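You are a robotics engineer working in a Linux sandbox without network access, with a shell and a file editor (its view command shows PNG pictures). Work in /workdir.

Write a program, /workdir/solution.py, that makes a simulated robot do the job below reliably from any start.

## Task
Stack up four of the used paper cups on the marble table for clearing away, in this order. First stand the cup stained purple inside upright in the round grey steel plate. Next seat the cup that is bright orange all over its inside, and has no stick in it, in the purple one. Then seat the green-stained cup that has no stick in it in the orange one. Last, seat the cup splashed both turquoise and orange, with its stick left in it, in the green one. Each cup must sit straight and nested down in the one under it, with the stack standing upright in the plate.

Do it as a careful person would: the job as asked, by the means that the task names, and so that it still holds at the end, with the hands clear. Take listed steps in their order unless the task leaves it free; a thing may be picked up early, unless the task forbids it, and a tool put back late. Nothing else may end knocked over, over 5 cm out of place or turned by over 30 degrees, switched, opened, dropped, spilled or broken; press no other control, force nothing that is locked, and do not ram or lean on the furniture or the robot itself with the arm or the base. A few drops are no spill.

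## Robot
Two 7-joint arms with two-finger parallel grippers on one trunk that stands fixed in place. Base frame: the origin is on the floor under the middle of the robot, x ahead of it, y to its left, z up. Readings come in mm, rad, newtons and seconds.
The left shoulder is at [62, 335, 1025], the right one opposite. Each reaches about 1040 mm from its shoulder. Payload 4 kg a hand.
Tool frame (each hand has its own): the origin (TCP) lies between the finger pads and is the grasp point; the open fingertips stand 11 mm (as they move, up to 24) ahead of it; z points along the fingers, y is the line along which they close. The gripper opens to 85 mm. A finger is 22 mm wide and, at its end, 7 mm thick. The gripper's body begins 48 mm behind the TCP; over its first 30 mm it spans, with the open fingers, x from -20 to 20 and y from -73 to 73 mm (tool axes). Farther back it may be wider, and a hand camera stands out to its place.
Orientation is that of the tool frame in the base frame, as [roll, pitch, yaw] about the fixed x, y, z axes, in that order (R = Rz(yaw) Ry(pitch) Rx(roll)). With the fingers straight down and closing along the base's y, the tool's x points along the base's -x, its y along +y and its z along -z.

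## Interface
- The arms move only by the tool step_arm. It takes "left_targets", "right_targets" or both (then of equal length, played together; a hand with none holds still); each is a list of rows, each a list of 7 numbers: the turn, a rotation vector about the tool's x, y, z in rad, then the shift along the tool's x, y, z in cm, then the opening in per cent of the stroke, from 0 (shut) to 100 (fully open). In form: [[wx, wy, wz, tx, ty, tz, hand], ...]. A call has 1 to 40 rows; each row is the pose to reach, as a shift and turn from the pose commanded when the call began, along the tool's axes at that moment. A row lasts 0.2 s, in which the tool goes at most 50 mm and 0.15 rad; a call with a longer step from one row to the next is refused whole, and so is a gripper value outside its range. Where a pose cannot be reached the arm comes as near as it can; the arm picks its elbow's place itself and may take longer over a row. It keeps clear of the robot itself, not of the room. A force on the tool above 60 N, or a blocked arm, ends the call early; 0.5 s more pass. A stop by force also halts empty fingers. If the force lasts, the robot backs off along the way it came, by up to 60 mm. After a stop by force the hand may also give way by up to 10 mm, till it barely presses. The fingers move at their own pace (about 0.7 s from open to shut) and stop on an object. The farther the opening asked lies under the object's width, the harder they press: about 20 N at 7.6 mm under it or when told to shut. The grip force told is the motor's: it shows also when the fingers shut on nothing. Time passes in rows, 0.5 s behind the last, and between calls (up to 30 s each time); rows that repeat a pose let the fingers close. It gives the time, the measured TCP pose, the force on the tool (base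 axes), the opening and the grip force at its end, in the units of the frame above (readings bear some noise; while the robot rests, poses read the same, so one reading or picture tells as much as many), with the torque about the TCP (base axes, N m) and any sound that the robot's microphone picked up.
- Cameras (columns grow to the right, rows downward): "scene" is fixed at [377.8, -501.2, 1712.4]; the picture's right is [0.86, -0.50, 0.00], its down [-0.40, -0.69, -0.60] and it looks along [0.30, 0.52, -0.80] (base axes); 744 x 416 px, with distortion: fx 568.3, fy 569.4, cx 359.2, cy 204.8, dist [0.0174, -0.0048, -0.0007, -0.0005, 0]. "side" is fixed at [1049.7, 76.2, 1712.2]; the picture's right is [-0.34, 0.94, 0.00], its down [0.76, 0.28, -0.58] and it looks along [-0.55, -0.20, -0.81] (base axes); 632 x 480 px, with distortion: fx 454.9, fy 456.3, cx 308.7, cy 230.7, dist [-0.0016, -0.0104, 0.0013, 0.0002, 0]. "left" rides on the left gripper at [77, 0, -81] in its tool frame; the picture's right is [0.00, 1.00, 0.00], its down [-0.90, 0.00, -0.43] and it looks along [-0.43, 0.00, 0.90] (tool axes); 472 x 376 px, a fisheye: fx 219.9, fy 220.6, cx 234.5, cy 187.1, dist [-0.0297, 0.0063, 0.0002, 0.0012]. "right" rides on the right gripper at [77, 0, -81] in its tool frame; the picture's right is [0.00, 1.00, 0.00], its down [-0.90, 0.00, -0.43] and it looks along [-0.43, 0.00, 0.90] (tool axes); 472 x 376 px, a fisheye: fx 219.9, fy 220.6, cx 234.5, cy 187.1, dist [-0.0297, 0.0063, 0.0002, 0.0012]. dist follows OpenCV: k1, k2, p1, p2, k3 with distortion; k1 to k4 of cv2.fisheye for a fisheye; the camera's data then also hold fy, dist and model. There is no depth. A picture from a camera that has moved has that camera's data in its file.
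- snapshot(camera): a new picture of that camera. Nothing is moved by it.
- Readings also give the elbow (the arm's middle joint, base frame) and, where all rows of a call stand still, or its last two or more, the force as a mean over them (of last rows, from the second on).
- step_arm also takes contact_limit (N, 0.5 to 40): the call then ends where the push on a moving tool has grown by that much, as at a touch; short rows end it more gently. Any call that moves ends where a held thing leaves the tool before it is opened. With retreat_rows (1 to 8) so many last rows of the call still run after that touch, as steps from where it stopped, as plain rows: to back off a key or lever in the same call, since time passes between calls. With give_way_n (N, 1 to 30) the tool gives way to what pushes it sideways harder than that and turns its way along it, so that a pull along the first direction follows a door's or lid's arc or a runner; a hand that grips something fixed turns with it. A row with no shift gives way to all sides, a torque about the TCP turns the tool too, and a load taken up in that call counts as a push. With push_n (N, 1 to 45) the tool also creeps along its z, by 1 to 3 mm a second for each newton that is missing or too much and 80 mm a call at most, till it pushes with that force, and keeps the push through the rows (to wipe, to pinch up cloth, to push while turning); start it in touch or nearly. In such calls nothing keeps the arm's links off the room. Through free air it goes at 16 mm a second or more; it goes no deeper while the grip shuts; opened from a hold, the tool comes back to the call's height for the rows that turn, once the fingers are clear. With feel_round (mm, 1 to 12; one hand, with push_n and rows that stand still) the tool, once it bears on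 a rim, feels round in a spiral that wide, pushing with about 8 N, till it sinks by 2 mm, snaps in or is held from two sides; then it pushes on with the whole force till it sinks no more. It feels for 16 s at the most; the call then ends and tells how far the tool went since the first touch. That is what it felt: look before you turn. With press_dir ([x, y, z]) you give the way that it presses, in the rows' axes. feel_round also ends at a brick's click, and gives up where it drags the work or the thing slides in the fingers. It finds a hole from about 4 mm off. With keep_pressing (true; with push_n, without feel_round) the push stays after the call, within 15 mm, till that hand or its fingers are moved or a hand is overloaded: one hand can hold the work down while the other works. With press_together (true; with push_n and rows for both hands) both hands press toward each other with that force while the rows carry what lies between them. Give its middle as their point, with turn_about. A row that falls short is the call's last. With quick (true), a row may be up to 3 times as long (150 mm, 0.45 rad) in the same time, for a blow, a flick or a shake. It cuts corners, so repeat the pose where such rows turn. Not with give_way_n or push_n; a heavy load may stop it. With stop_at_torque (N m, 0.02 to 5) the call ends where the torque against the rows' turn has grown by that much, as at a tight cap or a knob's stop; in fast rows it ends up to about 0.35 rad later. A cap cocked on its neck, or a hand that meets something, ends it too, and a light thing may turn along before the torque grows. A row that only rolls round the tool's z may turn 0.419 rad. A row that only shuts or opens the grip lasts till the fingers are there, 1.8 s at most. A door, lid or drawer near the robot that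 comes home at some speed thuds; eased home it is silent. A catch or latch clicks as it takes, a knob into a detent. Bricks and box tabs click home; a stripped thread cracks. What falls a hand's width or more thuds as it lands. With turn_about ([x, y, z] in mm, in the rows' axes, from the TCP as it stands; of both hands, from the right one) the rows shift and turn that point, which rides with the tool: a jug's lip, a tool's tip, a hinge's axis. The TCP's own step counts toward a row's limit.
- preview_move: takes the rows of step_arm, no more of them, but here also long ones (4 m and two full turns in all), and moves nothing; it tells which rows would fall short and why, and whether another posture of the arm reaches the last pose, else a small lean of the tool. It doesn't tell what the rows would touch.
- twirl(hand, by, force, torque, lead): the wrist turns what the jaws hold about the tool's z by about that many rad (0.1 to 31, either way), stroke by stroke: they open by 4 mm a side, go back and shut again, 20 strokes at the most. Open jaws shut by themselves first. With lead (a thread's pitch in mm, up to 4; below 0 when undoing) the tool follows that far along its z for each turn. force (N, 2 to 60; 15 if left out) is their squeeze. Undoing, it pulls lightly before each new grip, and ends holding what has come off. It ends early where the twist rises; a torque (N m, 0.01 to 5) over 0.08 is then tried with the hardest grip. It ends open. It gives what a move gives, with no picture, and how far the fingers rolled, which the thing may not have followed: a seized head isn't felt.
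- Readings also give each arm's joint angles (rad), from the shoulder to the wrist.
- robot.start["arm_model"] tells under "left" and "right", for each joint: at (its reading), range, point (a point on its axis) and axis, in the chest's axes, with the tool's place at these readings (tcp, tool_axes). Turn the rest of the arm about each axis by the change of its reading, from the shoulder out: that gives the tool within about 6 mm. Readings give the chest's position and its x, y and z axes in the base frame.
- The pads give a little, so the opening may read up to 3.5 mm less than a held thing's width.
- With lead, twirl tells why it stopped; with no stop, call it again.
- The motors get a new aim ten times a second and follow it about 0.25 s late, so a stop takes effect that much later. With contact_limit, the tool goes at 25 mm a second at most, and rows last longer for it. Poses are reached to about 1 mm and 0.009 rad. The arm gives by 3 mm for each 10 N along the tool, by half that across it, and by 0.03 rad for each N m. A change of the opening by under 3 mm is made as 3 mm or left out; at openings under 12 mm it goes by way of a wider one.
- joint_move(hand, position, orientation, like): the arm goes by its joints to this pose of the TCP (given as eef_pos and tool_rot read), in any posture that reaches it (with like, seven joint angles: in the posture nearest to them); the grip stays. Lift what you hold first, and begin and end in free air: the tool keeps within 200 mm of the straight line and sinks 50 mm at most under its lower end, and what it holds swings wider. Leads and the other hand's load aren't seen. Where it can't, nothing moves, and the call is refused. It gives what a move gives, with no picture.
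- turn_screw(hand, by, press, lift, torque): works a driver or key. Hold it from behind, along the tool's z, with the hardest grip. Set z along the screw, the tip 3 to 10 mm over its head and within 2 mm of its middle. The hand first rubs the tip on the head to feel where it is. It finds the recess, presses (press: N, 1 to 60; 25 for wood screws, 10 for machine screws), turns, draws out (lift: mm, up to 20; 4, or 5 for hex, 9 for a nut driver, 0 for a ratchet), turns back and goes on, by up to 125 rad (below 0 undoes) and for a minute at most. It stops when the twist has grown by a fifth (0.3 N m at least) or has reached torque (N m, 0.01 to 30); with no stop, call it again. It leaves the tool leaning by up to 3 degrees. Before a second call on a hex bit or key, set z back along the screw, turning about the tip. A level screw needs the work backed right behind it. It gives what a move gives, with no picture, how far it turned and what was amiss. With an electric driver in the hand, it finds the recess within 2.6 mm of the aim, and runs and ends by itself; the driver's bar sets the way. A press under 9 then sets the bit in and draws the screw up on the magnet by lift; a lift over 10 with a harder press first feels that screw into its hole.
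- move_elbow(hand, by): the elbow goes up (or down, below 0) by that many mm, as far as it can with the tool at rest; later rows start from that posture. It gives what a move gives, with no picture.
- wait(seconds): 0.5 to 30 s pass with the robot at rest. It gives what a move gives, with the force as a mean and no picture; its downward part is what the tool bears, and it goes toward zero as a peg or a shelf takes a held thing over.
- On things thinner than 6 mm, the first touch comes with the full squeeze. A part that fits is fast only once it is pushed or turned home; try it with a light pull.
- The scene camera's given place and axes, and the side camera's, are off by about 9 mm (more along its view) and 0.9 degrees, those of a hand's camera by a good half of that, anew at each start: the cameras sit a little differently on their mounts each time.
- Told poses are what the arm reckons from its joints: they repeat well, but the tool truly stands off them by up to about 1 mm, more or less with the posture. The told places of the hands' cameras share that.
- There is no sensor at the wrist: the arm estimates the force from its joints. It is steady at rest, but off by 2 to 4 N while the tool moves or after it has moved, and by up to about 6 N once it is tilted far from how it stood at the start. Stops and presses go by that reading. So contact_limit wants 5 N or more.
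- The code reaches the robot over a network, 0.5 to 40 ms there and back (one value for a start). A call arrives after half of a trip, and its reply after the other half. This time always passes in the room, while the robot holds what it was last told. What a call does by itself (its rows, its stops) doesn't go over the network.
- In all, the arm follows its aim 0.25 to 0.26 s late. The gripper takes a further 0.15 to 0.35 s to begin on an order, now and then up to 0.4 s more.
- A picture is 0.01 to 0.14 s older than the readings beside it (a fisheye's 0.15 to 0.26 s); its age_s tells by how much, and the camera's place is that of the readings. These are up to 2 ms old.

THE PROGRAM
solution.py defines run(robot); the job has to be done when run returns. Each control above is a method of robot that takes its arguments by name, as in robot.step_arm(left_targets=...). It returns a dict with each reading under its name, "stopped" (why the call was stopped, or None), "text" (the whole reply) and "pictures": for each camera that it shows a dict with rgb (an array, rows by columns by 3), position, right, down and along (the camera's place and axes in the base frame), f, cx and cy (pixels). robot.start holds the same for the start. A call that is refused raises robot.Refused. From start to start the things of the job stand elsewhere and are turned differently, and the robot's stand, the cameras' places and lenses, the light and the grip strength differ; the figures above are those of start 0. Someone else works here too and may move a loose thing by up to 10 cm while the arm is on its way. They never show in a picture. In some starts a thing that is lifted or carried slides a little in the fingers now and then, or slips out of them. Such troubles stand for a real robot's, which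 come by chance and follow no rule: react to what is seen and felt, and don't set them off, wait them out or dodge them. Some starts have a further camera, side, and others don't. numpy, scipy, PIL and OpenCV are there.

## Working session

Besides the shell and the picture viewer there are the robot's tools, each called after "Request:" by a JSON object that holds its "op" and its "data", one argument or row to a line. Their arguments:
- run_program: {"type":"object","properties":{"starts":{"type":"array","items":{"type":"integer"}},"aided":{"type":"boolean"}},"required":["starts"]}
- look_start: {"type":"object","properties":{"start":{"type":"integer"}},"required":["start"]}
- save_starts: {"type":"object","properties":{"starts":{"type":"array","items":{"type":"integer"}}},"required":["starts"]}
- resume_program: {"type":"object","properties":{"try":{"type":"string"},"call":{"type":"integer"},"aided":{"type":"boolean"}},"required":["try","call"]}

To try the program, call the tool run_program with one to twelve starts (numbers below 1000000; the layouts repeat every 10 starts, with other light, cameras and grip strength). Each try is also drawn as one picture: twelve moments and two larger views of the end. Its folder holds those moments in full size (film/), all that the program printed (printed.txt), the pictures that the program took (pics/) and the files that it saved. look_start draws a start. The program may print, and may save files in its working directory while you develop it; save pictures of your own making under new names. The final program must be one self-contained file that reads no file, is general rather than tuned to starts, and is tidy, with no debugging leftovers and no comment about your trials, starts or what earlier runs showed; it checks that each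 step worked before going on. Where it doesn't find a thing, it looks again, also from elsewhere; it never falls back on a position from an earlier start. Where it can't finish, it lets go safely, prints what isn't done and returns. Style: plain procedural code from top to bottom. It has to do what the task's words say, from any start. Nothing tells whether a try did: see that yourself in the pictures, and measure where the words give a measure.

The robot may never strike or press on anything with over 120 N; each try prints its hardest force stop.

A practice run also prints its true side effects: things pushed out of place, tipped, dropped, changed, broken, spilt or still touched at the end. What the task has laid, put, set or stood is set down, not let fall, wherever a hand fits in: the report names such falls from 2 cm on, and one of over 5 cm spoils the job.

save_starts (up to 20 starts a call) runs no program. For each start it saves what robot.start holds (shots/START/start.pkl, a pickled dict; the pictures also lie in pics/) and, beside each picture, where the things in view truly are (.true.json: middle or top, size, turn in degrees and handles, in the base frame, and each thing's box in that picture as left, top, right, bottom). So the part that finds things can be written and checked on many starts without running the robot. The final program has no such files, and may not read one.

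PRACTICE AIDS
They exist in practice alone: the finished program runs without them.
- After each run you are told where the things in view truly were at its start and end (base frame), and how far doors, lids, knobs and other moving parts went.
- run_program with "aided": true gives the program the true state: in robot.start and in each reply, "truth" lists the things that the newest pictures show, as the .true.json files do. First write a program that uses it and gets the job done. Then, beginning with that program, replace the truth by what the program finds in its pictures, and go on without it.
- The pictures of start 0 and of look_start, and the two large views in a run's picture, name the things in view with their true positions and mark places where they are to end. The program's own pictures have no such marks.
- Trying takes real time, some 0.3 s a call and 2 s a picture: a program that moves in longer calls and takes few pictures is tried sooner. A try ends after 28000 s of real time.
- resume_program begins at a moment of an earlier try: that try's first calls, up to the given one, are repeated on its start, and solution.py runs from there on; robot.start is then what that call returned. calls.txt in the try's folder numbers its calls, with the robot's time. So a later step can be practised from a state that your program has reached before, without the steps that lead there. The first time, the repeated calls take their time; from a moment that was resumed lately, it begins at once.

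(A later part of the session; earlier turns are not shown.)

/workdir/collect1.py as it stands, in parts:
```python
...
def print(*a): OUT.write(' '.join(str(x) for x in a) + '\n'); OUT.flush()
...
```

```bash
cd /workdir && python - <<'E'
import glob
for r in sorted(glob.glob('runs/010_*')):
    L=[l.split() for l in open(r+'/grip.txt')]
    for i in range(0,len(L),7):
        o=[]
        for l in L[i:i+7]:
            f=[float(x.split('/')[1]) for x in l[2:]]
            o.append('%s:%s'%(l[1],l[-1] if max(f)-min(f)<3 else '['+' '.join(l[2:])+']'))
        print(r[14:],L[i][0],*o)
E
```

```text
12 pur 73:73.3/0 72:72.5/0 71:71.8/1 70:71.8/3 69:71.4/6 68:70.6/12 67:70.6/14
12 pur 73:73.3/0 72:72.5/0 71:71.8/1 70:71.4/3 69:71.0/6 68:70.6/10 67:69.8/15
12 ora 73:73.3/0 72:72.5/0 71:72.2/2 70:[68.2/31 70.6/0 70.6/0 70.6/0] 69:69.0/0 68:68.2/0 67:67.9/1
12 ora 73:73.3/0 72:72.5/0 71:71.4/0 70:70.6/0 69:69.0/0 68:68.2/0 67:67.9/2
12 gre 75:75.3/0 74:74.5/0 73:73.7/1 72:73.3/2 71:72.9/6 70:72.5/10 69:72.2/14
12 gre 75:75.3/0 74:74.1/0 73:73.7/1 72:[73.7/3 72.5/0 72.5/0 72.5/0] 71:71.8/0 70:71.0/0 69:69.8/6
41 pur 73:73.3/0 72:72.5/0 71:71.8/1 70:71.8/3 69:71.4/6 68:71.0/7 67:70.6/13
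41 pur 73:73.3/0 72:72.5/0 71:71.8/1 70:[68.6/28 69.8/0 69.8/1 69.8/0] 69:69.4/2 68:69.4/3 67:69.0/6
41 ora 73:73.7/0 72:73.3/2 71:72.9/5 70:72.5/6 69:72.2/9 68:72.2/11 67:71.8/13
41 ora 73:73.3/0 72:72.9/1 71:71.8/0 70:70.6/0 69:69.8/1 68:69.4/4 67:69.4/6
41 gre 75:75.3/0 74:74.5/1 73:74.5/3 72:74.1/5 71:73.7/6 70:73.7/9 69:73.3/13
41 gre 75:75.3/0 74:74.5/1 73:74.5/2 72:74.1/5 71:73.7/6 70:73.7/9 69:73.3/13
47 pur 73:73.1/0 72:72.4/0 71:72.0/1 70:71.6/3 69:71.6/6 68:71.3/9 67:70.9/11
47 pur 73:72.7/0 72:72.4/0 71:72.0/2 70:[71.6/5 71.6/2 71.6/3 71.6/2] 69:71.6/4 68:70.9/8 67:70.9/11
47 ora 73:72.7/0 72:72.4/1 71:72.4/1 70:72.0/4 69:71.6/7 68:71.3/9 67:71.3/11
47 ora 73:73.1/0 72:72.4/1 71:72.4/2 70:72.0/4 69:71.6/7 68:71.3/9 67:71.3/12
47 gre 75:75.2/0 74:74.2/0 73:74.2/2 72:73.4/2 71:73.1/6 70:72.7/8 69:72.7/11
47 gre 75:75.2/0 74:74.2/0 73:74.2/1 72:72.7/2 71:72.4/2 70:72.0/4 69:71.6/8
```

```bash
cd /workdir && cat main.py
```

```text
"""Nest four used paper cups in the steel plate, with the left hand and its camera.

Lengths are in mm, angles in rad and forces in N. A cup's place is the middle of its rim.
"""
import cv2
import numpy as np
from scipy.ndimage import maximum_filter
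from scipy.optimize import least_squares
from scipy.spatial.transform import Rotation

UP = np.array([0.0, 0.0, 1.0])

# The cups and the plate. The height of the rims is only a first guess and is measured.
RIM, FOOT, TALL, DEEP = 36.0, 23.0, 82.0, 76.0
PLATE, PLATE_TALL = 84.0, 18.0
RIM_LEVEL_GUESS = 932.0
NESTED_LEAST, NESTED_SNUG, NESTED_MOST = 19.0, 33.0, 40.0

# The cups in their order. stains: shares of purple, red, orange, bare paper, green and pale turquoise inside.
CUPS = [dict(name='purple cup', stains=[0.72, 0.07, 0.01, 0.19, 0.00, 0.01], stick=None),
        dict(name='orange cup', stains=[0.00, 0.02, 0.90, 0.08, 0.00, 0.00], stick=False),
        dict(name='green cup', stains=[0.00, 0.00, 0.00, 0.38, 0.61, 0.01], stick=False),
        dict(name='turquoise and orange cup', stains=[0.00, 0.02, 0.55, 0.31, 0.00, 0.12], stick=True)]

# The arm: its shoulder, how far the wrist gets from it, and how far the wrist lies behind the TCP.
SHOULDER, REACH, WRIST = np.array([62.0, 335.0, 1025.0]), 705.0, 310.0
OPEN, GRIP_ABOVE_RIM = 85.0, 4.0
RIGHT_HAND_REST = np.array([300.0, -430.0, 1230.0])
LOOKOUTS = np.array([[520, 130, 1150], [520, -130, 1150], [720, -130, 1130], [720, 130, 1130]], float)
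MORE_LOOKOUTS = np.array([[700, 340, 1150], [460, 340, 1180], [420, 20, 1180], [560, -280, 1130]], float)

# The open hand as boxes in the tool frame: middle and half size.
HAND_BOXES = np.array([[0, 49, -9, 11, 7, 21], [0, -49, -9, 11, 7, 21], [0, 50, -52, 20, 23, 26], [0, -50, -52, 20, 23, 26],
                       [0, 0, -63, 20, 40, 15], [-7, 0, -140, 51, 45, 60]], float)

# The hand camera's nominal mount, and straight edges of one half of the open hand, in the tool frame.
MOUNT_PLACE = np.array([77.0, 0.0, -82.0])
MOUNT_AXES = np.array([[0.0, 1.0, 0.0], [-0.9026, 0.0, -0.4305], [-0.4305, 0.0, 0.9026]])
HAND_EDGES = np.array([[9.47, -47.32, 10.51, 9.72, -43.12, 9.95], [1.23, -42.15, 12.40, -8.37, -41.96, 10.89],
                       [-10.81, -42.14, 2.84, -11.55, -42.42, -26.84], [5.78, -56.23, -24.58, 6.12, -55.51, -1.41],
                       [24.06, -46.24, -29.19, -6.83, -35.86, -38.74], [8.74, -16.86, -46.05, 8.97, -13.86, -46.18],
                       [9.12, -10.43, -45.68, 9.05, 1.20, -48.58], [6.61, -22.99, -51.60, 6.55, -19.97, -49.19]])


# ---------------------------------------------------------------- geometry

def unit(vectors):
    return vectors / np.maximum(np.linalg.norm(vectors, axis=-1, keepdims=True), 1e-9)


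def turn(rotvec):
    return Rotation.from_rotvec(rotvec).as_matrix()


def spokes(count):
    angle = np.arange(count) * 2 * np.pi / count
    return np.stack([np.cos(angle), np.sin(angle), 0 * angle], -1)


def apart(a, b):
    """The level distance between two points."""
    return float(np.linalg.norm((a - b)[:2]))


def at_height(point, z):
    return np.array([point[0], point[1], z])


def lean_of(axis):
    return float(np.arccos(np.clip(axis[2], -1, 1)))


# ---------------------------------------------------------------- the hand camera

def mounted(picture, mount, tcp=np.zeros(3), axes=np.eye(3)):
    """The camera's place and lens, with the mount's shift and turn taken into account."""
    return dict(pos=tcp + axes @ (MOUNT_PLACE + mount[:3]), axes=turn(mount[3:6]) @ MOUNT_AXES @ axes.T,
                focal=np.array([picture['f'], picture['fy']]), centre=np.array([picture['cx'], picture['cy']]),
                dist=picture['dist'])


def project(view, points):
    x, y, z = np.moveaxis((points - view['pos']) @ view['axes'].T, -1, 0)
    r = np.maximum(np.hypot(x, y), 1e-9)
    t, k = np.arctan2(r, z), view['dist']
    scale = t * (1 + t * t * (k[0] + t * t * (k[1] + t * t * (k[2] + t * t * k[3])))) / r
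    return np.stack([x * scale, y * scale], -1) * view['focal'] + view['centre']


def pick(image, pixels):
    grid = pixels.reshape(-1, pixels.shape[-2], 2).astype(np.float32)
    values = cv2.remap(image, grid[..., 0], grid[..., 1], cv2.INTER_LINEAR)
    return values.reshape(pixels.shape[:-1] + image.shape[2:])


def sample(view, points):
    """The colours seen at these points, and whether the view of each is free."""
    pixels = project(view, points)
    return pick(view['img'], pixels), pick(view['free'], pixels) > 0.99


def calibrate(pictures):
    """Find how the camera truly sits on the hand, from the outline of the open fingers in its pictures."""
    lens = pictures[0]
    grey = np.max([cv2.cvtColor(p['rgb'], cv2.COLOR_RGB2GRAY) for p in pictures], 0).astype(np.float32)
    share = np.linspace(0, 1, 6)[:, None, None]
    points = (HAND_EDGES[:, :3] * (1 - share) + HAND_EDGES[:, 3:] * share).reshape(-1, 3)
    along = np.tile(unit(HAND_EDGES[:, 3:] - HAND_EDGES[:, :3]), (6, 1))
    points, along = np.vstack([points, points * [1, -1, 1]]), np.vstack([along, along * [-1, 1, -1]])

    def outline(mount):
        pixels = project(mounted(lens, mount), points)
        tangent = unit(project(mounted(lens, mount), points + 0.5 * along) - pixels)
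        return pixels, tangent[:, ::-1] * [1, -1]

    normal = outline(np.zeros(7))[1]
    shifts = np.mgrid[-18:18.1:1.5, -18:18.1:1.5, -15:21.1:1.5].reshape(3, -1).T
    pixels = project(mounted(lens, np.zeros(7)), points - shifts[:, None])
    soft = cv2.GaussianBlur(grey, (0, 0), 1.2)
    contrast = np.clip(pick(soft, pixels + 2 * normal) - pick(soft, pixels - 2 * normal), -30, 60)
    mount = np.append(shifts[contrast.sum(1).argmax()], np.zeros(4))
    spread = np.array([5, 5, 5, 0.006, 0.006, 0.006, 0.4])
    for span in (4, 3, 2, 2):
        pixels, normal = outline(mount)
        steps = np.arange(-span, span + 0.01, 0.25)
        across = pixels[:, None] + steps[:, None] * normal[:, None]
        rise = pick(grey, across + 0.75 * normal[:, None]) - pick(grey, across - 0.75 * normal[:, None])
        peak = np.maximum(rise - 0.5 * rise.max(1, keepdims=True), 0)
        edge = pixels + normal * (peak @ steps / (peak.sum(1) + 1e-9))[:, None]
        weight = np.clip(rise.max(1) / 25, 0, 1) / 0.3
        mount = least_squares(lambda m: np.append(weight * (np.sum((outline(m)[0] - edge) * normal, 1) + m[6]), m / spread),
                              mount, loss='soft_l1', x_scale=spread).x
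    return mount


def balance(rgb):
    """Scale the colours so that the marble reads as white."""
    img = rgb.astype(np.float32)
    top, low = img.max(2), img.min(2)
    marble = (top > 100) & (top - low < 0.22 * top)
    if marble.sum() < 500:
        return img / 220
    unclipped = marble & (top < 248)
    tones = img[unclipped if unclipped.sum() > 500 else marble]
    cast = np.median(tones / tones.mean(1, keepdims=True), 0)
    return img / (cast * np.percentile(img[marble].mean(1), 60)).astype(np.float32)


def hide(view, points):
    hull = cv2.convexHull(np.round(project(view, points)).astype(np.int32))
    cv2.fillConvexPoly(view['free'], hull, 0)
    cv2.polylines(view['free'], [hull], True, 0, 3)


def without_cups(view, *centres):
    """The same view with the cups at these places masked out."""
    view = dict(view, free=view['free'].copy())
    for centre in centres:
        hide(view, centre + np.vstack([spokes(24) * (RIM + 3), spokes(24) * (FOOT + 3) - TALL * UP]))
    return view


def make_view(mount, picture, tcp, axes, opening):
    """A picture with its camera's true place and a mask that leaves out the hand itself."""
    height, width = picture['rgb'].shape[:2]
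    view = dict(mounted(picture, mount, tcp, axes), img=balance(picture['rgb']), free=np.zeros((height, width), np.float32),
                tcp=tcp, tool=axes)
    cv2.circle(view['free'], (width // 2, height // 2), width // 2 - 6, 1, -1)
    view['free'][[0, -1]] = 0
    pad = opening / 2
    for half, corners in ((11, [(pad, 12), (pad + 7, 12), (pad + 13, -25), (pad, -28)]),
                          (14, [(pad, -27), (pad + 26, -25), (62, -75), (16, -75)]),
                          (13, [(-22, -48), (22, -48), (40, -75), (-40, -75)])):
        for side in (-1, 1):
            hide(view, tcp + np.array([[x, side * y, z] for x in (-half, half) for y, z in corners]) @ axes.T)
    return view


# ---------------------------------------------------------------- finding the cups and the plate

def saturation(colour):
    return (colour.max(-1) - colour.min(-1)) / (colour.max(-1) + 0.12)


def ring_map(view, z, radius, cell):
    """For a grid of level points: how well a circle round each follows edges, and how much of it is tinted."""
    reach = 1.3 * (view['pos'][2] - z) + radius
    steps = np.arange(-reach, reach, cell)
    x, y = np.meshgrid(view['pos'][0] + steps, view['pos'][1] + steps)
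    points = np.stack([x, y, np.full_like(x, z)], -1)
    colour, free = sample(view, points)
    free = cv2.erode(free.astype(np.float32), np.ones((3, 3)))
    gx, gy = cv2.Sobel(colour, -1, 1, 0) / 4, cv2.Sobel(colour, -1, 0, 1) / 4
    energy = np.sum(gx * gx + gy * gy, -1) + 0.01
    half = int(radius / cell) + 4
    ky, kx = np.mgrid[-half:half + 1, -half:half + 1] * cell
    r, angle = np.hypot(kx, ky), np.arctan2(ky, kx)
    band, disc = np.exp(-0.5 * ((r - radius) / 2.5) ** 2), 1.0 * (r < radius - 4)
    band, disc = band / band.sum(), disc / disc.sum()

    def gathered(values, kernel):
        return cv2.filter2D((values * free).astype(np.float32), -1, kernel)

    ring = (gathered(np.sum(gx * gx - gy * gy, -1) / energy, band * np.cos(2 * angle))
            + gathered(2 * np.sum(gx * gy, -1) / energy, band * np.sin(2 * angle)))
    tinted = gathered(saturation(colour) > 0.2, disc) / np.maximum(gathered(1, disc), 0.4)
    return points, ring / np.maximum(gathered(1, band), 0.7), tinted


def peaks(points, score, least, count):
    rows, columns = np.nonzero((score == maximum_filter(score, 9)) & (score > least))
    order = np.argsort(-score[rows, columns])[:count]
    return [(points[row, column], score[row, column]) for row, column in zip(rows[order], columns[order])]


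def best_ring(gain, stiffness):
    """The smooth closed path through a table of spokes by radii that collects the most gain."""
    count, size = gain.shape
    jump = stiffness * (np.arange(size)[:, None] - np.arange(size)) ** 2
    total, trail = np.zeros(size), []
    for i in range(2 * count):
        options = total[None] - jump
        trail.append(options.argmax(1))
        total = options.max(1) + gain[i % count]
    path = [int(total.argmax())]
    for back in trail[:0:-1]:
        path.append(back[path[-1]])
    return np.roll(path[::-1][count // 2:count // 2 + count], count // 2)


def fit_rim(view, guess):
    """Fit a circle to the outer edge of the rim near this guess. None if no rim is there."""
    centre, radius, out = np.array(guess, float), RIM, spokes(90)
    for span in (7, 4):
        radii = radius + np.arange(-span - 4, span + 1.6, 0.4)
        colour, free = sample(view, centre + out[:, None] * radii[:, None])
        tint = np.minimum(saturation(colour) / 0.22, 1)
        step = colour[:, 4:] - colour[:, :-4]
        edge = np.tanh(np.linalg.norm(step, axis=-1) / 0.25) + 1.2 * np.clip(tint[:, :-4] - tint[:, 4:], 0, 0.7)
        lip = np.tanh(np.maximum(step.mean(-1), 0) / 0.12)
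        seen = free[:, 4:] & free[:, :-4]
        gain = (edge[:, 6:] + 0.8 * lip[:, :-6]) * (seen[:, 6:] & seen[:, :-6])
        radii = radii[8:-2]
        index = best_ring(gain - 0.004 * (radii - radius) ** 2, 0.06)
        points = (centre + out * radii[index, None])[:, :2]
        weight = np.clip(gain[np.arange(90), index] / 0.8, 0, 1)
        found = least_squares(lambda c: np.append(weight * (np.linalg.norm(points - c[:2], axis=1) - c[2]), 0.5 * (c[2] - RIM)),
                              [centre[0], centre[1], radius], loss='soft_l1', f_scale=2.0).x
        centre[:2], radius = found[:2], found[2]
    on_circle = np.abs(np.linalg.norm(points - centre[:2], axis=1) - radius) < 3.2
    visible = sample(view, centre + out * radius)[1].mean()
    if np.mean(weight * on_circle) < 0.6 * max(visible, 0.5) or abs(radius - RIM) > 5:
        return None
    return dict(centre=centre, radius=radius, visible=visible, ray=centre - view['pos'],
                stains=stain_shares(view, centre), sticks=stick_signs(view, centre))


def stain_shares(view, centre):
    """The shares of the colours inside a rim, in the order used in CUPS."""
    colour, free = sample(view, centre + spokes(48)[:, None] * 31 * np.sqrt(np.linspace(0.03, 1, 16))[:, None])
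    hue, strength, _ = cv2.cvtColor(colour, cv2.COLOR_RGB2HSV)[free].T
    hue = (hue + 140) % 360 - 140

    def between(*degrees):
        return np.interp(hue, degrees, [0, 1, 1, 0])

    tinted, warm, vivid = (np.interp(strength, ramp, [0, 1]) for ramp in ([0.08, 0.16], [0.2, 0.35], [0.5, 0.62]))
    orange = between(5, 10, 17, 23) * vivid
    shares = np.sum([between(-140, -120, -25, -10) * tinted, between(-25, -10, 5, 10) * warm, orange,
                     between(5, 10, 45, 70) * warm - orange, between(45, 70, 190, 220) * tinted], 1) / max(len(hue), 1)
    return np.append(shares, 1 - shares.sum())


def stick_signs(view, centre):
    """For 48 places round a rim: how plainly a narrow strip crosses it there, from 0 to 1."""
    out = spokes(48)
    slant = np.radians(np.arange(-60, 61, 12))[:, None]
    along = out[:, None] * np.cos(slant) + np.cross(UP, out)[:, None] * np.sin(slant)
    line = (centre + (RIM - 2) * out)[:, None, None] + along[:, :, None] * np.arange(-20, 21, 4.0)[:, None]
    colour, free = sample(view, line[..., None, :] + np.cross(UP, along)[:, :, None, None] * np.array([[-8.0], [0], [8.0]]))
    ridge = np.sum((colour[..., 1, :] - colour[..., 0, :]) * (colour[..., 1, :] - colour[..., 2, :]), -1)
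    return np.tanh(np.sqrt(np.maximum(ridge, 0)) * free.all(-1) / 0.2).mean(-1).max(-1)


def find_rims(view, z):
    points, ring, tinted = ring_map(view, z, RIM - 1, 2.0)
    rims = []
    for guess, _ in peaks(points, ring * tinted ** 2, 0.12, 20):
        if all(apart(guess, rim['centre']) > 55 for rim in rims):
            rims += filter(None, [fit_rim(view, guess)])
    return rims


def same_rims(views, z):
    """The rims in these views, grouped by cup."""
    groups = []
    for view in views:
        for rim in find_rims(view, z):
            group = next((g for g in groups if apart(g[0]['centre'], rim['centre']) < 30), None)
            if group:
                group.append(rim)
            else:
                groups.append([rim])
    return groups


def rim_level(groups, z):
    """The height at which the lines of sight to each cup meet."""
    rises = []
    for group in groups:
        whole = [rim for rim in group if rim['visible'] > 0.9]
        if len(whole) > 1:
            places = np.array([rim['centre'][:2] for rim in whole])
< truncated lines 315-435 >
...es = tool_pose(rig, hand)
    axes = start_axes if axes is None else axes
    shift, spin = start_axes.T @ (point - start), Rotation.from_matrix(start_axes.T @ axes).as_rotvec()
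    count = int(min(max(np.linalg.norm(shift) / step, np.linalg.norm(spin) / 0.1) + 1, 38))
    shares = np.append(np.arange(1, count + 1) / count, [1, 1])
    rows = [np.concatenate([spin * share, shift * share / 10, [rig['opening'] * 100 / OPEN]]).tolist() for share in shares]
    rig['read'] = rig['robot'].step_arm(**{hand + '_targets': rows}, **options)
    end, end_axes = tool_pose(rig, hand)
    return (not rig['read']['stopped'] and np.linalg.norm(end - point) < 6
            and Rotation.from_matrix(end_axes.T @ axes).magnitude() < 0.05)


def rise(rig, z):
    """Go straight up to this height, unless the hand is there already."""
    tcp = tool_pose(rig)[0]
    return tcp[2] > z - 3 or move(rig, at_height(tcp, z), step=20)


def set_fingers(rig, opening):
    rig['opening'] = opening
    rig['read'] = rig['robot'].step_arm(left_targets=[[0, 0, 0, 0, 0, 0, opening * 100 / OPEN]] * 2)


def close_gently(rig):
    """Close in small steps until the pads press lightly, since a full squeeze would crush a paper cup."""
    for opening in np.arange(2 * RIM + 2, 2 * RIM - 15, -3.2):
        set_fingers(rig, float(opening))
        if rig['read']['left_grasp_force'] > 1:
            rig['read'] = rig['robot'].wait(seconds=0.5)
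        if rig['read']['left_grasp_force'] > 5.5:
            return True
    return False


def holding(rig):
    return rig['opening'] < OPEN and rig['read']['left_grasp_force'] > 1


def shoot(rig):
    return (rig['robot'].snapshot(camera='left')['pictures']['left'], *tool_pose(rig), rig['read']['left_opening'])


def look(rig):
    return make_view(rig['mount'], *shoot(rig))


def travel_height(rig):
    """The TCP's height at which a held cup clears the other cups, their sticks and the stack."""
    return max([rig['level'] + 45] + [top[2] + 18 for top in rig['stack']]) + TALL + GRIP_ABOVE_RIM


def obstacles(rig, own, with_stack):
    """Points on the rims of the other cups and where their sticks may stand, and on the cup's own stick."""
    points = [np.zeros((1, 3))]
    for cup in rig['cups']:
        if cup is not own:
            points.append(cup['centre'] + spokes(24) * RIM)
            if cup['sticks'].max() > 0.55:
                points.append(cup['centre'] + spokes(24) * (RIM + 12) + 25 * UP)
    if with_stack:
        points += [top + spokes(24) * RIM for top in rig['stack']]
    return np.vstack(points)


def choose_heading(point, top, points, tilt=None):
    """The heading and tilt that keep the hand at this point farthest from the obstacles, and within reach up to top."""
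    options = []
    for swing in np.radians(np.arange(-60, 61, 5)):
        heading, high = bearing(point) + swing, at_height(point, top)
        lean = tilt or least_tilt(high, heading)
        local = (points - point) @ tool_axes(heading, lean)
        gap = np.linalg.norm(np.maximum(np.abs(local[:, None] - HAND_BOXES[:, :3]) - HAND_BOXES[:, 3:], 0), axis=-1).min()
        beyond = max(stretch(high, tool_axes(heading, lean)) - REACH, 0)
        options.append((min(gap, 18) - 8 * abs(swing) - 15 * lean - 2 * beyond, heading, lean))
    return max(options)[1:]


# ---------------------------------------------------------------- the steps of the job

def take_stock(rig, views):
    """Find the cups on the table and the plate in these views, and tell which cup is which."""
    views = [without_cups(view, *rig['stack']) for view in views]
    rig['cups'] = standing_cups(same_rims(views, rig['level']))
    for kind in CUPS[len(rig['stack']):]:
        likely = [cup for cup in rig['cups'] if looks_like(cup, kind) and mismatch(cup, kind) < 0.8]
        if likely:
            min(likely, key=lambda cup: mismatch(cup, kind))['kind'] = kind
    plate = find_plate(views, rig['level'] - TALL + PLATE_TALL)
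    rig['plate'] = rig['plate'] if plate is None else plate
    return rig['plate'] is not None and all(cup_of(rig, kind) for kind in CUPS[len(rig['stack']):])


def cup_of(rig, kind):
    return next((cup for cup in rig['cups'] if cup.get('kind') is kind), None)


def visit(rig, lookouts):
    shots = []
    for point in lookouts:
        rise(rig, min(travel_height(rig), point[2]))
        move(rig, point, facing(point), step=40)
        shots.append(shoot(rig))
    return shots


def survey(rig):
    """Look over the table, and from further places if something is missing."""
    shots = visit(rig, LOOKOUTS)
    if rig['mount'] is None:
        rig['mount'] = calibrate([shot[0] for shot in shots])
        for _ in range(2):
            groups = same_rims([make_view(rig['mount'], *shot) for shot in shots], rig['level'])
            rig['level'] = rim_level(groups, rig['level'])
    views = [make_view(rig['mount'], *shot) for shot in shots]
    if not take_stock(rig, views):
        take_stock(rig, views + [make_view(rig['mount'], *shot) for shot in visit(rig, MORE_LOOKOUTS)])


def find_again(rig, view, cup):
    """Bring the cup's place up to date from this view, also if it has been moved. Tell whether it was seen."""
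    others = [other['centre'] for other in rig['cups'] if other is not cup] + rig['stack']
    rims = [rim for rim in find_rims(view, rig['level'])
            if looks_like(rim, cup['kind']) and rim['visible'] > 0.5 and apart(rim['centre'], cup['centre']) < 160
            and all(apart(rim['centre'], other) > 30 for other in others)]
    if rims:
        rim = min(rims, key=lambda rim: apart(rim['centre'], cup['centre']))
        cup.update(centre=rim['centre'], sticks=rim['sticks'] if cup['kind']['stick'] else cup['sticks'])
    return bool(rims)


def grip_axes(rig, cup):
    """How to hold the hand for this cup, with a tilt that also reaches over the plate."""
    points = obstacles(rig, cup, True)
    if cup['kind']['stick']:
        stick = spokes(48)[cup['sticks'].argmax()]
        points = np.vstack([points, cup['centre'] + [RIM * stick, (RIM + 6) * stick + 13 * UP, (RIM + 12) * stick + 26 * UP]])
    top = travel_height(rig)
    heading, tilt = choose_heading(cup['centre'] + GRIP_ABOVE_RIM * UP, top, points)
    return heading, max(tilt, least_tilt(at_height(rig['plate'], top), bearing(rig['plate'])))


def reach_for(rig, cup):
    """Bring the open fingers down round the cup's rim, looking at it again at every stage. Give the hand's tilt."""
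    stage, aimed = 0, None
    for _ in range(14):
        if stage == 0:
            heading, tilt = grip_axes(rig, cup)
            rise(rig, travel_height(rig))
        aimed = cup['centre']
        point = at_height(aimed, [travel_height(rig), aimed[2] + 36, aimed[2] + GRIP_ABOVE_RIM][stage])
        pace = [dict(step=40), dict(step=20), dict(step=5, contact_limit=8)][stage]
        arrived = move(rig, point, tool_axes(heading, tilt), **pace)
        if not find_again(rig, look(rig), cup):
            if stage == 0:
                return None
            stage = 0
        elif apart(cup['centre'], aimed) > [20, 12, 12][stage] or (stage == 2 and not arrived):
            stage = 0
        elif stage == 2:
            return tilt
        elif stage == 0 or apart(cup['centre'], tool_pose(rig)[0]) < 3:
            stage += 1
    return None


def grip_cup(rig, centre, kind):
    """Close on the cup between the fingers and note how it stands in them."""
    if close_gently(rig):
        view = look(rig)
        rim = fit_rim(view, centre)
        if rim and looks_like(rim, kind) and apart(rim['centre'], view['tcp']) < 9:
            return dict(view=view, centre=rim['centre'], slide=np.zeros(6))
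    set_fingers(rig, OPEN)
    return None


def lift_cup(rig, cup):
    """Lift the cup, first drawing it out from under the sticks of any cup that stands close by."""
    tcp = tool_pose(rig)[0]
    others = np.array([other['centre'] for other in rig['cups'] if other is not cup] + rig['stack'] + [np.zeros(3)])
    if min(apart(other, tcp) for other in others) < 2 * RIM + 25:
        away = max(spokes(36) * 24, key=lambda shift: min(apart(other, tcp + shift) for other in others))
        move(rig, tcp + 4 * UP, step=4)
        if holding(rig):
            move(rig, tcp + 6 * UP + away, step=8)
    if holding(rig):
        rise(rig, travel_height(rig))
    return holding(rig)


def find_seat(rig, view):
    """Bring the place of the plate and of the stack's top up to date from this view. Tell whether the seat was seen."""
    plate = find_plate([without_cups(view, *rig['stack'])], rig['plate'][2])
    if plate is not None and apart(plate, rig['plate']) < 160:
        rig['plate'] = plate
    if not rig['stack']:
        return rig['plate'] is plate
    top, kind = rig['stack'][-1], CUPS[len(rig['stack']) - 1]
    rims = [rim['centre'] for rim in find_rims(view, top[2]) if looks_like(rim, kind) and apart(rim['centre'], rig['plate']) < 130]
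    if rims:
        seen = min(rims, key=lambda centre: apart(centre, top))
        if apart(seen, top) > 5:
            rig['stack'] = [at_height(seen, place[2]) for place in rig['stack']]
    return bool(rims)


def seat_place(rig):
    """Where the held cup's rim would be if it went as deep as it possibly can."""
    return rig['stack'][-1] + NESTED_LEAST * UP if rig['stack'] else at_height(rig['plate'], rig['level'])


def carry_to_seat(rig, cup, hold, tilt):
    """Stop short of the seat, where the camera sees it past the cup. Give the pose that seats the cup upright."""
    for short in (95, 95, 125, 70, 125):
        seat, top = seat_place(rig), travel_height(rig)
        heading, _ = choose_heading(seat, top, obstacles(rig, cup, False), tilt)
        move(rig, at_height(seat, top) - short * tool_axes(heading, 0)[:, 0], tool_axes(heading, tilt), step=25)
        if not holding(rig):
            return None
        view = look(rig)
        centre, axis = track_cup(hold, view) or (view['tcp'] - GRIP_ABOVE_RIM * UP, UP)
        if find_seat(rig, without_cups(view, centre)) and apart(seat_place(rig), seat) < 25:
            for share in (1, 0.5, 0):
                upright = turn(share * np.cross(axis, UP))
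                middle = upright @ (centre - axis * TALL / 2 - view['tcp'])
                point = seat_place(rig) - UP * TALL / 2 - middle
                if share == 0 or stretch(point + 70 * UP, upright @ view['tool']) < REACH + 18:
                    return point, upright @ view['tool']
    return None


def lower_cup(rig, hold, point, axes):
    """Lower the cup into its seat until it bears. Give its place and axis if it got there."""
    seat = seat_place(rig)
    move(rig, at_height(point, tool_pose(rig)[0][2]), axes, step=20)
    if holding(rig):
        move(rig, point + (TALL - NESTED_LEAST + 10) * UP, axes, step=15)
    if holding(rig):
        move(rig, point, axes, step=4, contact_limit=8)
    if not holding(rig):
        return None
    view = look(rig)
    centre, axis = track_cup(hold, view) or (view['tcp'] - GRIP_ABOVE_RIM * UP, UP)
    plate = find_plate([without_cups(view, centre, *rig['stack'])], rig['plate'][2])
    plate_moved = plate is not None and 30 < apart(plate, rig['plate']) < 130
    allowed = NESTED_MOST - NESTED_LEAST if rig['stack'] else 10
    return None if plate_moved or centre[2] - seat[2] > allowed else (centre, axis)


def let_go(rig, hold, seated):
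    """Open the fingers, and give the place and axis at which the cup comes to rest."""
    set_fingers(rig, OPEN)
    return track_cup(hold, look(rig)) or seated


def ease_in(rig, kind, centre, axis):
    """Take a cup that has stuck part way by its rim again, ease it out a little, twist it and press it home."""
    for twist in (0.35, -0.35):
        if not rig['stack'] or (centre[2] - rig['stack'][-1][2] < NESTED_SNUG and lean_of(axis) < 0.1):
            break
        move(rig, centre + GRIP_ABOVE_RIM * UP, step=5)
        hold = grip_cup(rig, centre, kind)
        if hold is None:
            break
        tcp, axes = tool_pose(rig)
        axes = turn(twist * UP) @ turn(np.cross(axis, UP)) @ axes
        move(rig, tcp + 10 * UP, axes, step=3)
        move(rig, at_height(tcp, seat_place(rig)[2] + GRIP_ABOVE_RIM), axes, step=3, contact_limit=8)
        centre, axis = let_go(rig, hold, (centre, axis))
    return centre, axis


def check_top(rig, kind, centre):
    """Rise clear of the cup and see that it stands on top, in the plate. If so, count it to the stack."""
    rise(rig, centre[2] + 75)
    view = look(rig)
    rims = [rim for rim in find_rims(view, centre[2]) if stain_mismatch(rim, kind) < 0.8 and apart(rim['centre'], centre) < 15]
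    if not rims:
        return False
    top = rims[0]['centre']
    plate = find_plate([without_cups(view, top)], rig['plate'][2])
    if plate is not None and apart(plate, rig['plate']) < 130:
        rig['plate'] = plate
    if apart(top, rig['plate']) > PLATE - FOOT - 5:
        return False
    rig['stack'] = [at_height(top, place[2]) for place in rig['stack']] + [top]
    return True


def put_back(rig, hold):
    """Stand a cup that can't be seated back where it was taken from."""
    if holding(rig):
        tcp, axes = hold['view']['tcp'], hold['view']['tool']
        rise(rig, travel_height(rig))
        move(rig, at_height(tcp, travel_height(rig)), axes, step=25)
        move(rig, tcp - 2 * UP, axes, step=4, contact_limit=8)
    set_fingers(rig, OPEN)


def stack_cup(rig, kind):
    """One attempt at fetching this cup and seating it. Tell whether it now tops the stack."""
    cup = cup_of(rig, kind)
    tilt = reach_for(rig, cup) if cup else None
    if tilt is None:
        survey(rig)
        return False
    hold = grip_cup(rig, cup['centre'], kind)
    if hold is None:
        return False
    seated = None
    for _ in range(3):
        pose = carry_to_seat(rig, cup, hold, tilt) if lift_cup(rig, cup) else None
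        seated = lower_cup(rig, hold, *pose) if pose else None
        if seated or not pose:
            break
    if seated is None:
        put_back(rig, hold)
        return False
    centre, _ = ease_in(rig, kind, *let_go(rig, hold, seated))
    if not check_top(rig, kind, centre):
        return False
    rig['cups'] = [other for other in rig['cups'] if other is not cup]
    return True


def run(robot):
    rig = dict(robot=robot, read=robot.start, opening=OPEN, mount=None, level=RIM_LEVEL_GUESS, cups=[], plate=None, stack=[])
    move(rig, RIGHT_HAND_REST, hand='right')
    angles = Rotation.from_matrix(facing(LOOKOUTS[0])).as_euler('xyz')
    rig['read'] = robot.joint_move(hand='left', position=LOOKOUTS[0].tolist(), orientation=angles.tolist())
    survey(rig)
    for kind in CUPS:
        if rig['plate'] is None or not any(stack_cup(rig, kind) for _ in range(6)):
            break
    rise(rig, travel_height(rig))
    left = [kind['name'] for kind in CUPS[len(rig['stack']):]]
    print('Not stacked: ' + ', '.join(left) + '.' if left else 'All four cups are nested in the plate.')
```

```bash
cd /workdir && cat devtail.py && cat rep.py && cat grips.py && cat exp_grip.py && ls runs
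```

```text
# ======== development tracing ========
import pickle as _pickle, traceback as _tb
_OUT = open('out.txt', 'w'); _LOG = []; _T = {}; _D = [0]
_N = ['purple-stained paper cup', 'orange-stained paper cup', 'mint-stained paper cup', 'two-tone paper cup', 'steel plate']
def _w(*a): _OUT.write('  ' * _D[0] + ' '.join(str(x) for x in a) + '\n'); _OUT.flush()
def _f(x):
    if isinstance(x, np.ndarray): return str(np.round(x, 2 if np.abs(x).max() < 2 else 1).tolist()) if x.size <= 6 else '..'
    if isinstance(x, (tuple, list)): return '(' + ' '.join(_f(y) for y in x) + ')'
    if isinstance(x, dict): return '{%s}' % _f(x.get('centre', x.get('name', '')))
    if isinstance(x, float): return '%.2f' % x
    return str(x)
class _Proxy:
    def __init__(s, r): s.r = r; s.start = r.start; s.Refused = r.Refused; s.last = r.start; s.n = 0
    def __getattr__(s, name):
        def call(**kw):
            r = getattr(s.r, name)(**kw); s.n += 1
            for t in r.get('truth') or []:
                if isinstance(t, dict): _T[t['name']] = t
            if name == 'snapshot':
                _LOG.append((s.n, kw['camera'], r, {k: v for k, v in s.last.items() if k != 'pictures'}, dict(_T)))
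                _w('#%d snap' % s.n, ' | '.join('%s %s t%d' % (n[:3], [int(v) for v in _T[n]['centre']], _T[n]['tilt']) for n in _N if n in _T))
            elif 'left_eef_pos' in r:
                s.last = r
                _w('#%d %s %.0fs' % (s.n, name[:5], r['time_s']), r['left_eef_pos'], 'Fz', r['left_wrist_force'][2], 'op', r['left_opening'], r['left_grasp_force'], 'STOP ' + r['stopped'] if r['stopped'] else '')
            return r
        return call
def _wrap(name, quiet):
    f = globals()[name]
    def g(*a, **k):
        if not quiet: _w('>', name); _D[0] += 1
        r = f(*a, **k)
        if not quiet: _D[0] -= 1
        extra = ''
        if name == 'find_again': extra = _f(a[2]['centre'])
        if name in ('find_seat', 'check_top', 'survey'): extra = 'plate %s stack %s level %.1f' % (_f(a[0]['plate']), _f(a[0]['stack']), a[0]['level'])
        if name != 'move' or not r: _w('<', name, _f(r), extra)
        return r
    globals()[name] = g
for _n in 'survey stack_cup reach_for grip_cup lift_cup carry_to_seat lower_cup let_go ease_in check_top put_back'.split(): _wrap(_n, False)
for _n in 'find_again grip_axes track_cup find_seat find_plate move'.split(): _wrap(_n, True)
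_run = run
def run(robot):
    try: _run(_Proxy(robot))
    except Exception: _w(_tb.format_exc()); raise
    finally: _pickle.dump(_LOG, open('log.pkl', 'wb'))
import sys, glob, pickle, re, numpy as np
N=['purple-stained paper cup','orange-stained paper cup','mint-stained paper cup','two-tone paper cup']
for r in sorted(glob.glob('runs/%s_*'%sys.argv[1]),key=lambda r:int(r.split('start')[1])):
    t=open(r+'/out.txt').read(); L=pickle.load(open(r+'/log.pkl','rb')); T=L[-1][4]; s=''
    if T:
        c=[np.array(T[n]['centre']) for n in N]
        s='plate %.0f pitch %s off %.0f tilt %s'%(np.linalg.norm((c[0]-T['steel plate']['centre'])[:2]),[int(c[k][2]-c[k-1][2]) for k in (1,2,3)],max(np.linalg.norm((c[k]-c[k-1])[:2]) for k in (1,2,3)),[int(T[n]['tilt']) for n in N])
    z=re.findall(r'< check_top True .* stack \((.*)\) level',t); est=np.diff([float(x.split(',')[-1].strip(' [')) for x in z[-1].split(']')[:-1]]).round().astype(int).tolist() if z else ''
    ev={k:len(re.findall(p,t)) for k,p in dict(retry=r'< stack_cup False',unseen=r'< find_again False',aim=r'< grip_axes',left='left the tool',stop=r'STOP (?!.*left the tool)',notrack='track_cup None',noseat='find_seat False',ease=r'> ease_in\n +#',back='> put_back',short='< move False',surv='> survey',err='Traceback').items()}
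    ev['aim']-=4; ev['surv']-=1
    gf=[float(x) for x in re.findall(r'op [\d.]+ ([\d.]+)',t)]
    print(r[9:],s,'est',est,'grip<=%.0f'%max(gf),{k:v for k,v in ev.items() if v})
import glob,re,sys
for r in sorted(sum((glob.glob('runs/%s_*'%a) for a in sys.argv[1:]),[])):
    t=open(r+'/out.txt').read(); out=[]
    for b in re.findall(r'> grip_cup\n(.*?)< grip_cup',t,re.S):
        out.append(' '.join(('w' if k=='wait' else '')+'%.1f/%.0f'%(float(o),float(f)) for k,o,f in re.findall(r'#\d+ (step_|wait) .* op ([\d.]+) ([-\d.]+)',b)))
    print(r[14:],' | '.join(out))

def run(robot):
    rig = dict(robot=robot, read=robot.start, opening=OPEN, mount=None, level=RIM_LEVEL_GUESS, cups=[], plate=None, stack=[])
    move(rig, RIGHT_HAND_REST, hand='right')
    angles = Rotation.from_matrix(facing(LOOKOUTS[0])).as_euler('xyz')
    rig['read'] = robot.joint_move(hand='left', position=LOOKOUTS[0].tolist(), orientation=angles.tolist())
    survey(rig)
    out = open('grip.txt', 'w')
    for kind in CUPS[:3]:
        cup = cup_of(rig, kind); reach_for(rig, cup); tcp = tool_pose(rig)[0]
        for rep in range(2):
            for cmd in (73, 72, 71, 70, 69, 68, 67):
                if kind is CUPS[2]: cmd += 2
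                set_fingers(rig, float(cmd)); s = ['%.1f/%.0f' % (rig['read']['left_opening'], rig['read']['left_grasp_force'])]
                for _ in range(3):
                    rig['read'] = robot.wait(seconds=0.5); s.append('%.1f/%.0f' % (rig['read']['left_opening'], rig['read']['left_grasp_force']))
                out.write('%s %d %s\n' % (kind['name'][:3], cmd, ' '.join(s))); out.flush()
                set_fingers(rig, 80.0 if rep else OPEN)
        set_fingers(rig, OPEN); rise(rig, 1060)
002_start0
003_start1
003_start2
003_start3
005_start12
005_start13
005_start4
005_start5
005_start6
005_start7
005_start8
005_start9
006_start10
006_start11
006_start14
006_start15
006_start16
006_start17
006_start18
006_start19
006_start20
006_start21
006_start22
006_start23
007_start24
007_start25
007_start26
007_start27
007_start28
007_start29
007_start30
007_start31
007_start32
007_start33
008_start34
008_start35
009_start36
009_start37
009_start38
009_start39
009_start40
009_start41
009_start42
009_start43
009_start44
009_start45
009_start46
009_start47
010_start12
010_start41
010_start47
```

```bash
cd /workdir && sed -n 310,440p main.py
```

```text
    for group in groups:
        whole = [rim for rim in group if rim['visible'] > 0.9]
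        if len(whole) > 1:
            places = np.array([rim['centre'][:2] for rim in whole])
            slopes = np.array([rim['ray'][:2] / rim['ray'][2] for rim in whole])
            slopes -= slopes.mean(0)
            rises.append(-np.sum(slopes * places) / (np.sum(slopes * slopes) + 1e-9))
    return z + float(np.median(rises)) if rises else z


def standing_cups(groups):
    """One entry for each cup that was seen twice, or whole and from above. Such sightings also count the most."""
    weighted = [([rim['visible'] ** 6 * unit(rim['ray'])[2] ** 8 for rim in group], group) for group in groups]
    cups = []
    for weights, group in sorted(weighted, key=lambda pair: -sum(pair[0])):
        cup = {key: np.average([rim[key] for rim in group], 0, np.add(weights, 1e-9)) for key in ('centre', 'stains', 'sticks')}
        if (len(group) > 1 or weights[0] > 0.12) and all(apart(cup['centre'], other['centre']) > 60 for other in cups):
            cups.append(cup)
    return cups


def stain_mismatch(cup, kind):
    return float(np.abs(cup['stains'] - kind['stains']) @ [1, 1, 1, 0.5, 1, 3])


def mismatch(cup, kind):
    """How unlike the wanted kind this cup is, by its stains and by its stick."""
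    stick = cup['sticks'].max()
    wrong_stick = {None: 0, False: stick - 0.5, True: 0.7 - stick}[kind['stick']]
    return stain_mismatch(cup, kind) + 2 * max(wrong_stick, 0)


def looks_like(cup, kind):
    return stain_mismatch(cup, kind) < 0.8 and kind is min(CUPS, key=lambda other: mismatch(cup, other))


def find_plate(views, z):
    """The middle of the round grey plate, or None."""
    best, best_merit = None, 0.3
    for view in views:
        points, ring, _ = ring_map(view, z, PLATE, 3.0)
        for centre, score in peaks(points, ring, 0.1, 8):
            colour, free = sample(view, centre + spokes(60)[:, None] * PLATE * np.array([[0.4], [0.55], [0.7], [0.85], [1.15]]))
            light, inner, outer = colour.mean(-1), free[:, :4], free[:, 4]
            if inner.mean() > 0.15 and outer.mean() > 0.3:
                tone = np.median(light[:, :4][inner])
                grey = (saturation(colour) < 0.2) & (np.abs(light - tone) < 0.2) & (0.2 < tone < 0.75)
                merit = score * (grey[:, :4][inner].mean() * np.mean(light[outer, 4] > tone + 0.08)) ** 2
                if merit > best_merit:
                    best, best_merit = centre, merit
    return best


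def skin_marks(view, log_img, points):
    """The steps in brightness and tint along and round a cup's inside."""
    tones = pick(log_img, project(view, points))
    light = tones.mean(-1, keepdims=True)
    tones = np.concatenate([light, 2 * (tones - light)], -1)
    steps = [tones[:, 2:] - tones[:, :-2], (np.roll(tones, 1, 0) - np.roll(tones, -1, 0))[:, 1:-1]]
    return np.tanh(np.stack(steps, -1) / 0.08)


def track_cup(hold, view):
    """The place and axis of the cup in the fingers, by matching its inside with the view taken as it was gripped."""
    first, centre = hold['view'], hold['centre']
    depth = np.append(np.linspace(0, DEEP, 24), np.full(12, DEEP))
    radius = np.append(np.linspace(RIM - 1, FOOT - 1, 24), np.linspace(FOOT - 2.5, 4, 12))
    skin = spokes(96)[:, None] * radius[:, None] - depth[:, None] * UP
    free = sample(first, centre + skin)[1][:, 1:-1]
    carried = view['tool'] @ first['tool'].T
    spread, slide = np.array([4, 4, 4, 0.15, 0.15, 0.1]), hold['slide']

    def placed(slide, points):
        return view['tcp'] + (centre - first['tcp'] + slide[:3] + points @ turn(slide[3:]).T) @ carried.T

    def misfit(slide):
        return np.append((skin_marks(view, now, placed(slide, skin))[free] - wanted).ravel() / 0.25, slide / spread)

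    def slopes(slide):
        return np.stack([(misfit(slide + d) - misfit(slide - d)) / (2 * d.sum()) for d in np.diag(spread / 10)], 1)

    for blur in (3, 1.2):
        before, now = (cv2.GaussianBlur(np.log(v['img'] + 0.08), (0, 0), blur) for v in (first, view))
        wanted = skin_marks(first, before, centre + skin)[free]
        slide = least_squares(misfit, slide, slopes, loss='cauchy', x_scale=spread, max_nfev=25).x
    match = np.corrcoef(skin_marks(view, now, placed(slide, skin))[free].ravel(), wanted.ravel())[0, 1]
    if not match > 0.3:
        return None
    hold['slide'] = slide
    return placed(slide, np.zeros(3)), carried @ turn(slide[3:]) @ UP


# ---------------------------------------------------------------- moving

def tool_pose(rig, hand='left'):
    read = rig['read']
    return np.array(read[hand + '_eef_pos']), Rotation.from_euler('xyz', read[hand + '_tool_rot']).as_matrix()


def tool_axes(heading, tilt):
    """Fingers that close level and point down, tilted toward the heading, with the camera on the upper side."""
    ahead = np.array([np.cos(heading), np.sin(heading), 0.0])
    x, z = np.cos(tilt) * ahead + np.sin(tilt) * UP, np.sin(tilt) * ahead - np.cos(tilt) * UP
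    return np.column_stack([x, np.cross(z, x), z])


def bearing(point):
    return float(np.arctan2(point[1] - SHOULDER[1], point[0] - SHOULDER[0]))


def stretch(point, axes):
    return float(np.linalg.norm(point - WRIST * axes[:, 2] - SHOULDER))


def least_tilt(point, heading):
    return next((t for t in np.arange(0.45, 1.1, 0.02) if stretch(point, tool_axes(heading, t)) < REACH), 1.1)


def facing(point):
    return tool_axes(bearing(point), least_tilt(point, bearing(point)))


def move(rig, point, axes=None, step=30.0, hand='left', **options):
    """Go straight to this pose, in rows of the given length, and come to rest. Tell whether it was reached."""
    start, start_axes = tool_pose(rig, hand)
    axes = start_axes if axes is None else axes
    shift, spin = start_axes.T @ (point - start), Rotation.from_matrix(start_axes.T @ axes).as_rotvec()
    count = int(min(max(np.linalg.norm(shift) / step, np.linalg.norm(spin) / 0.1) + 1, 38))
    shares = np.append(np.arange(1, count + 1) / count, [1, 1])
    rows = [np.concatenate([spin * share, shift * share / 10, [rig['opening'] * 100 / OPEN]]).tolist() for share in shares]
    rig['read'] = rig['robot'].step_arm(**{hand + '_targets': rows}, **options)
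```

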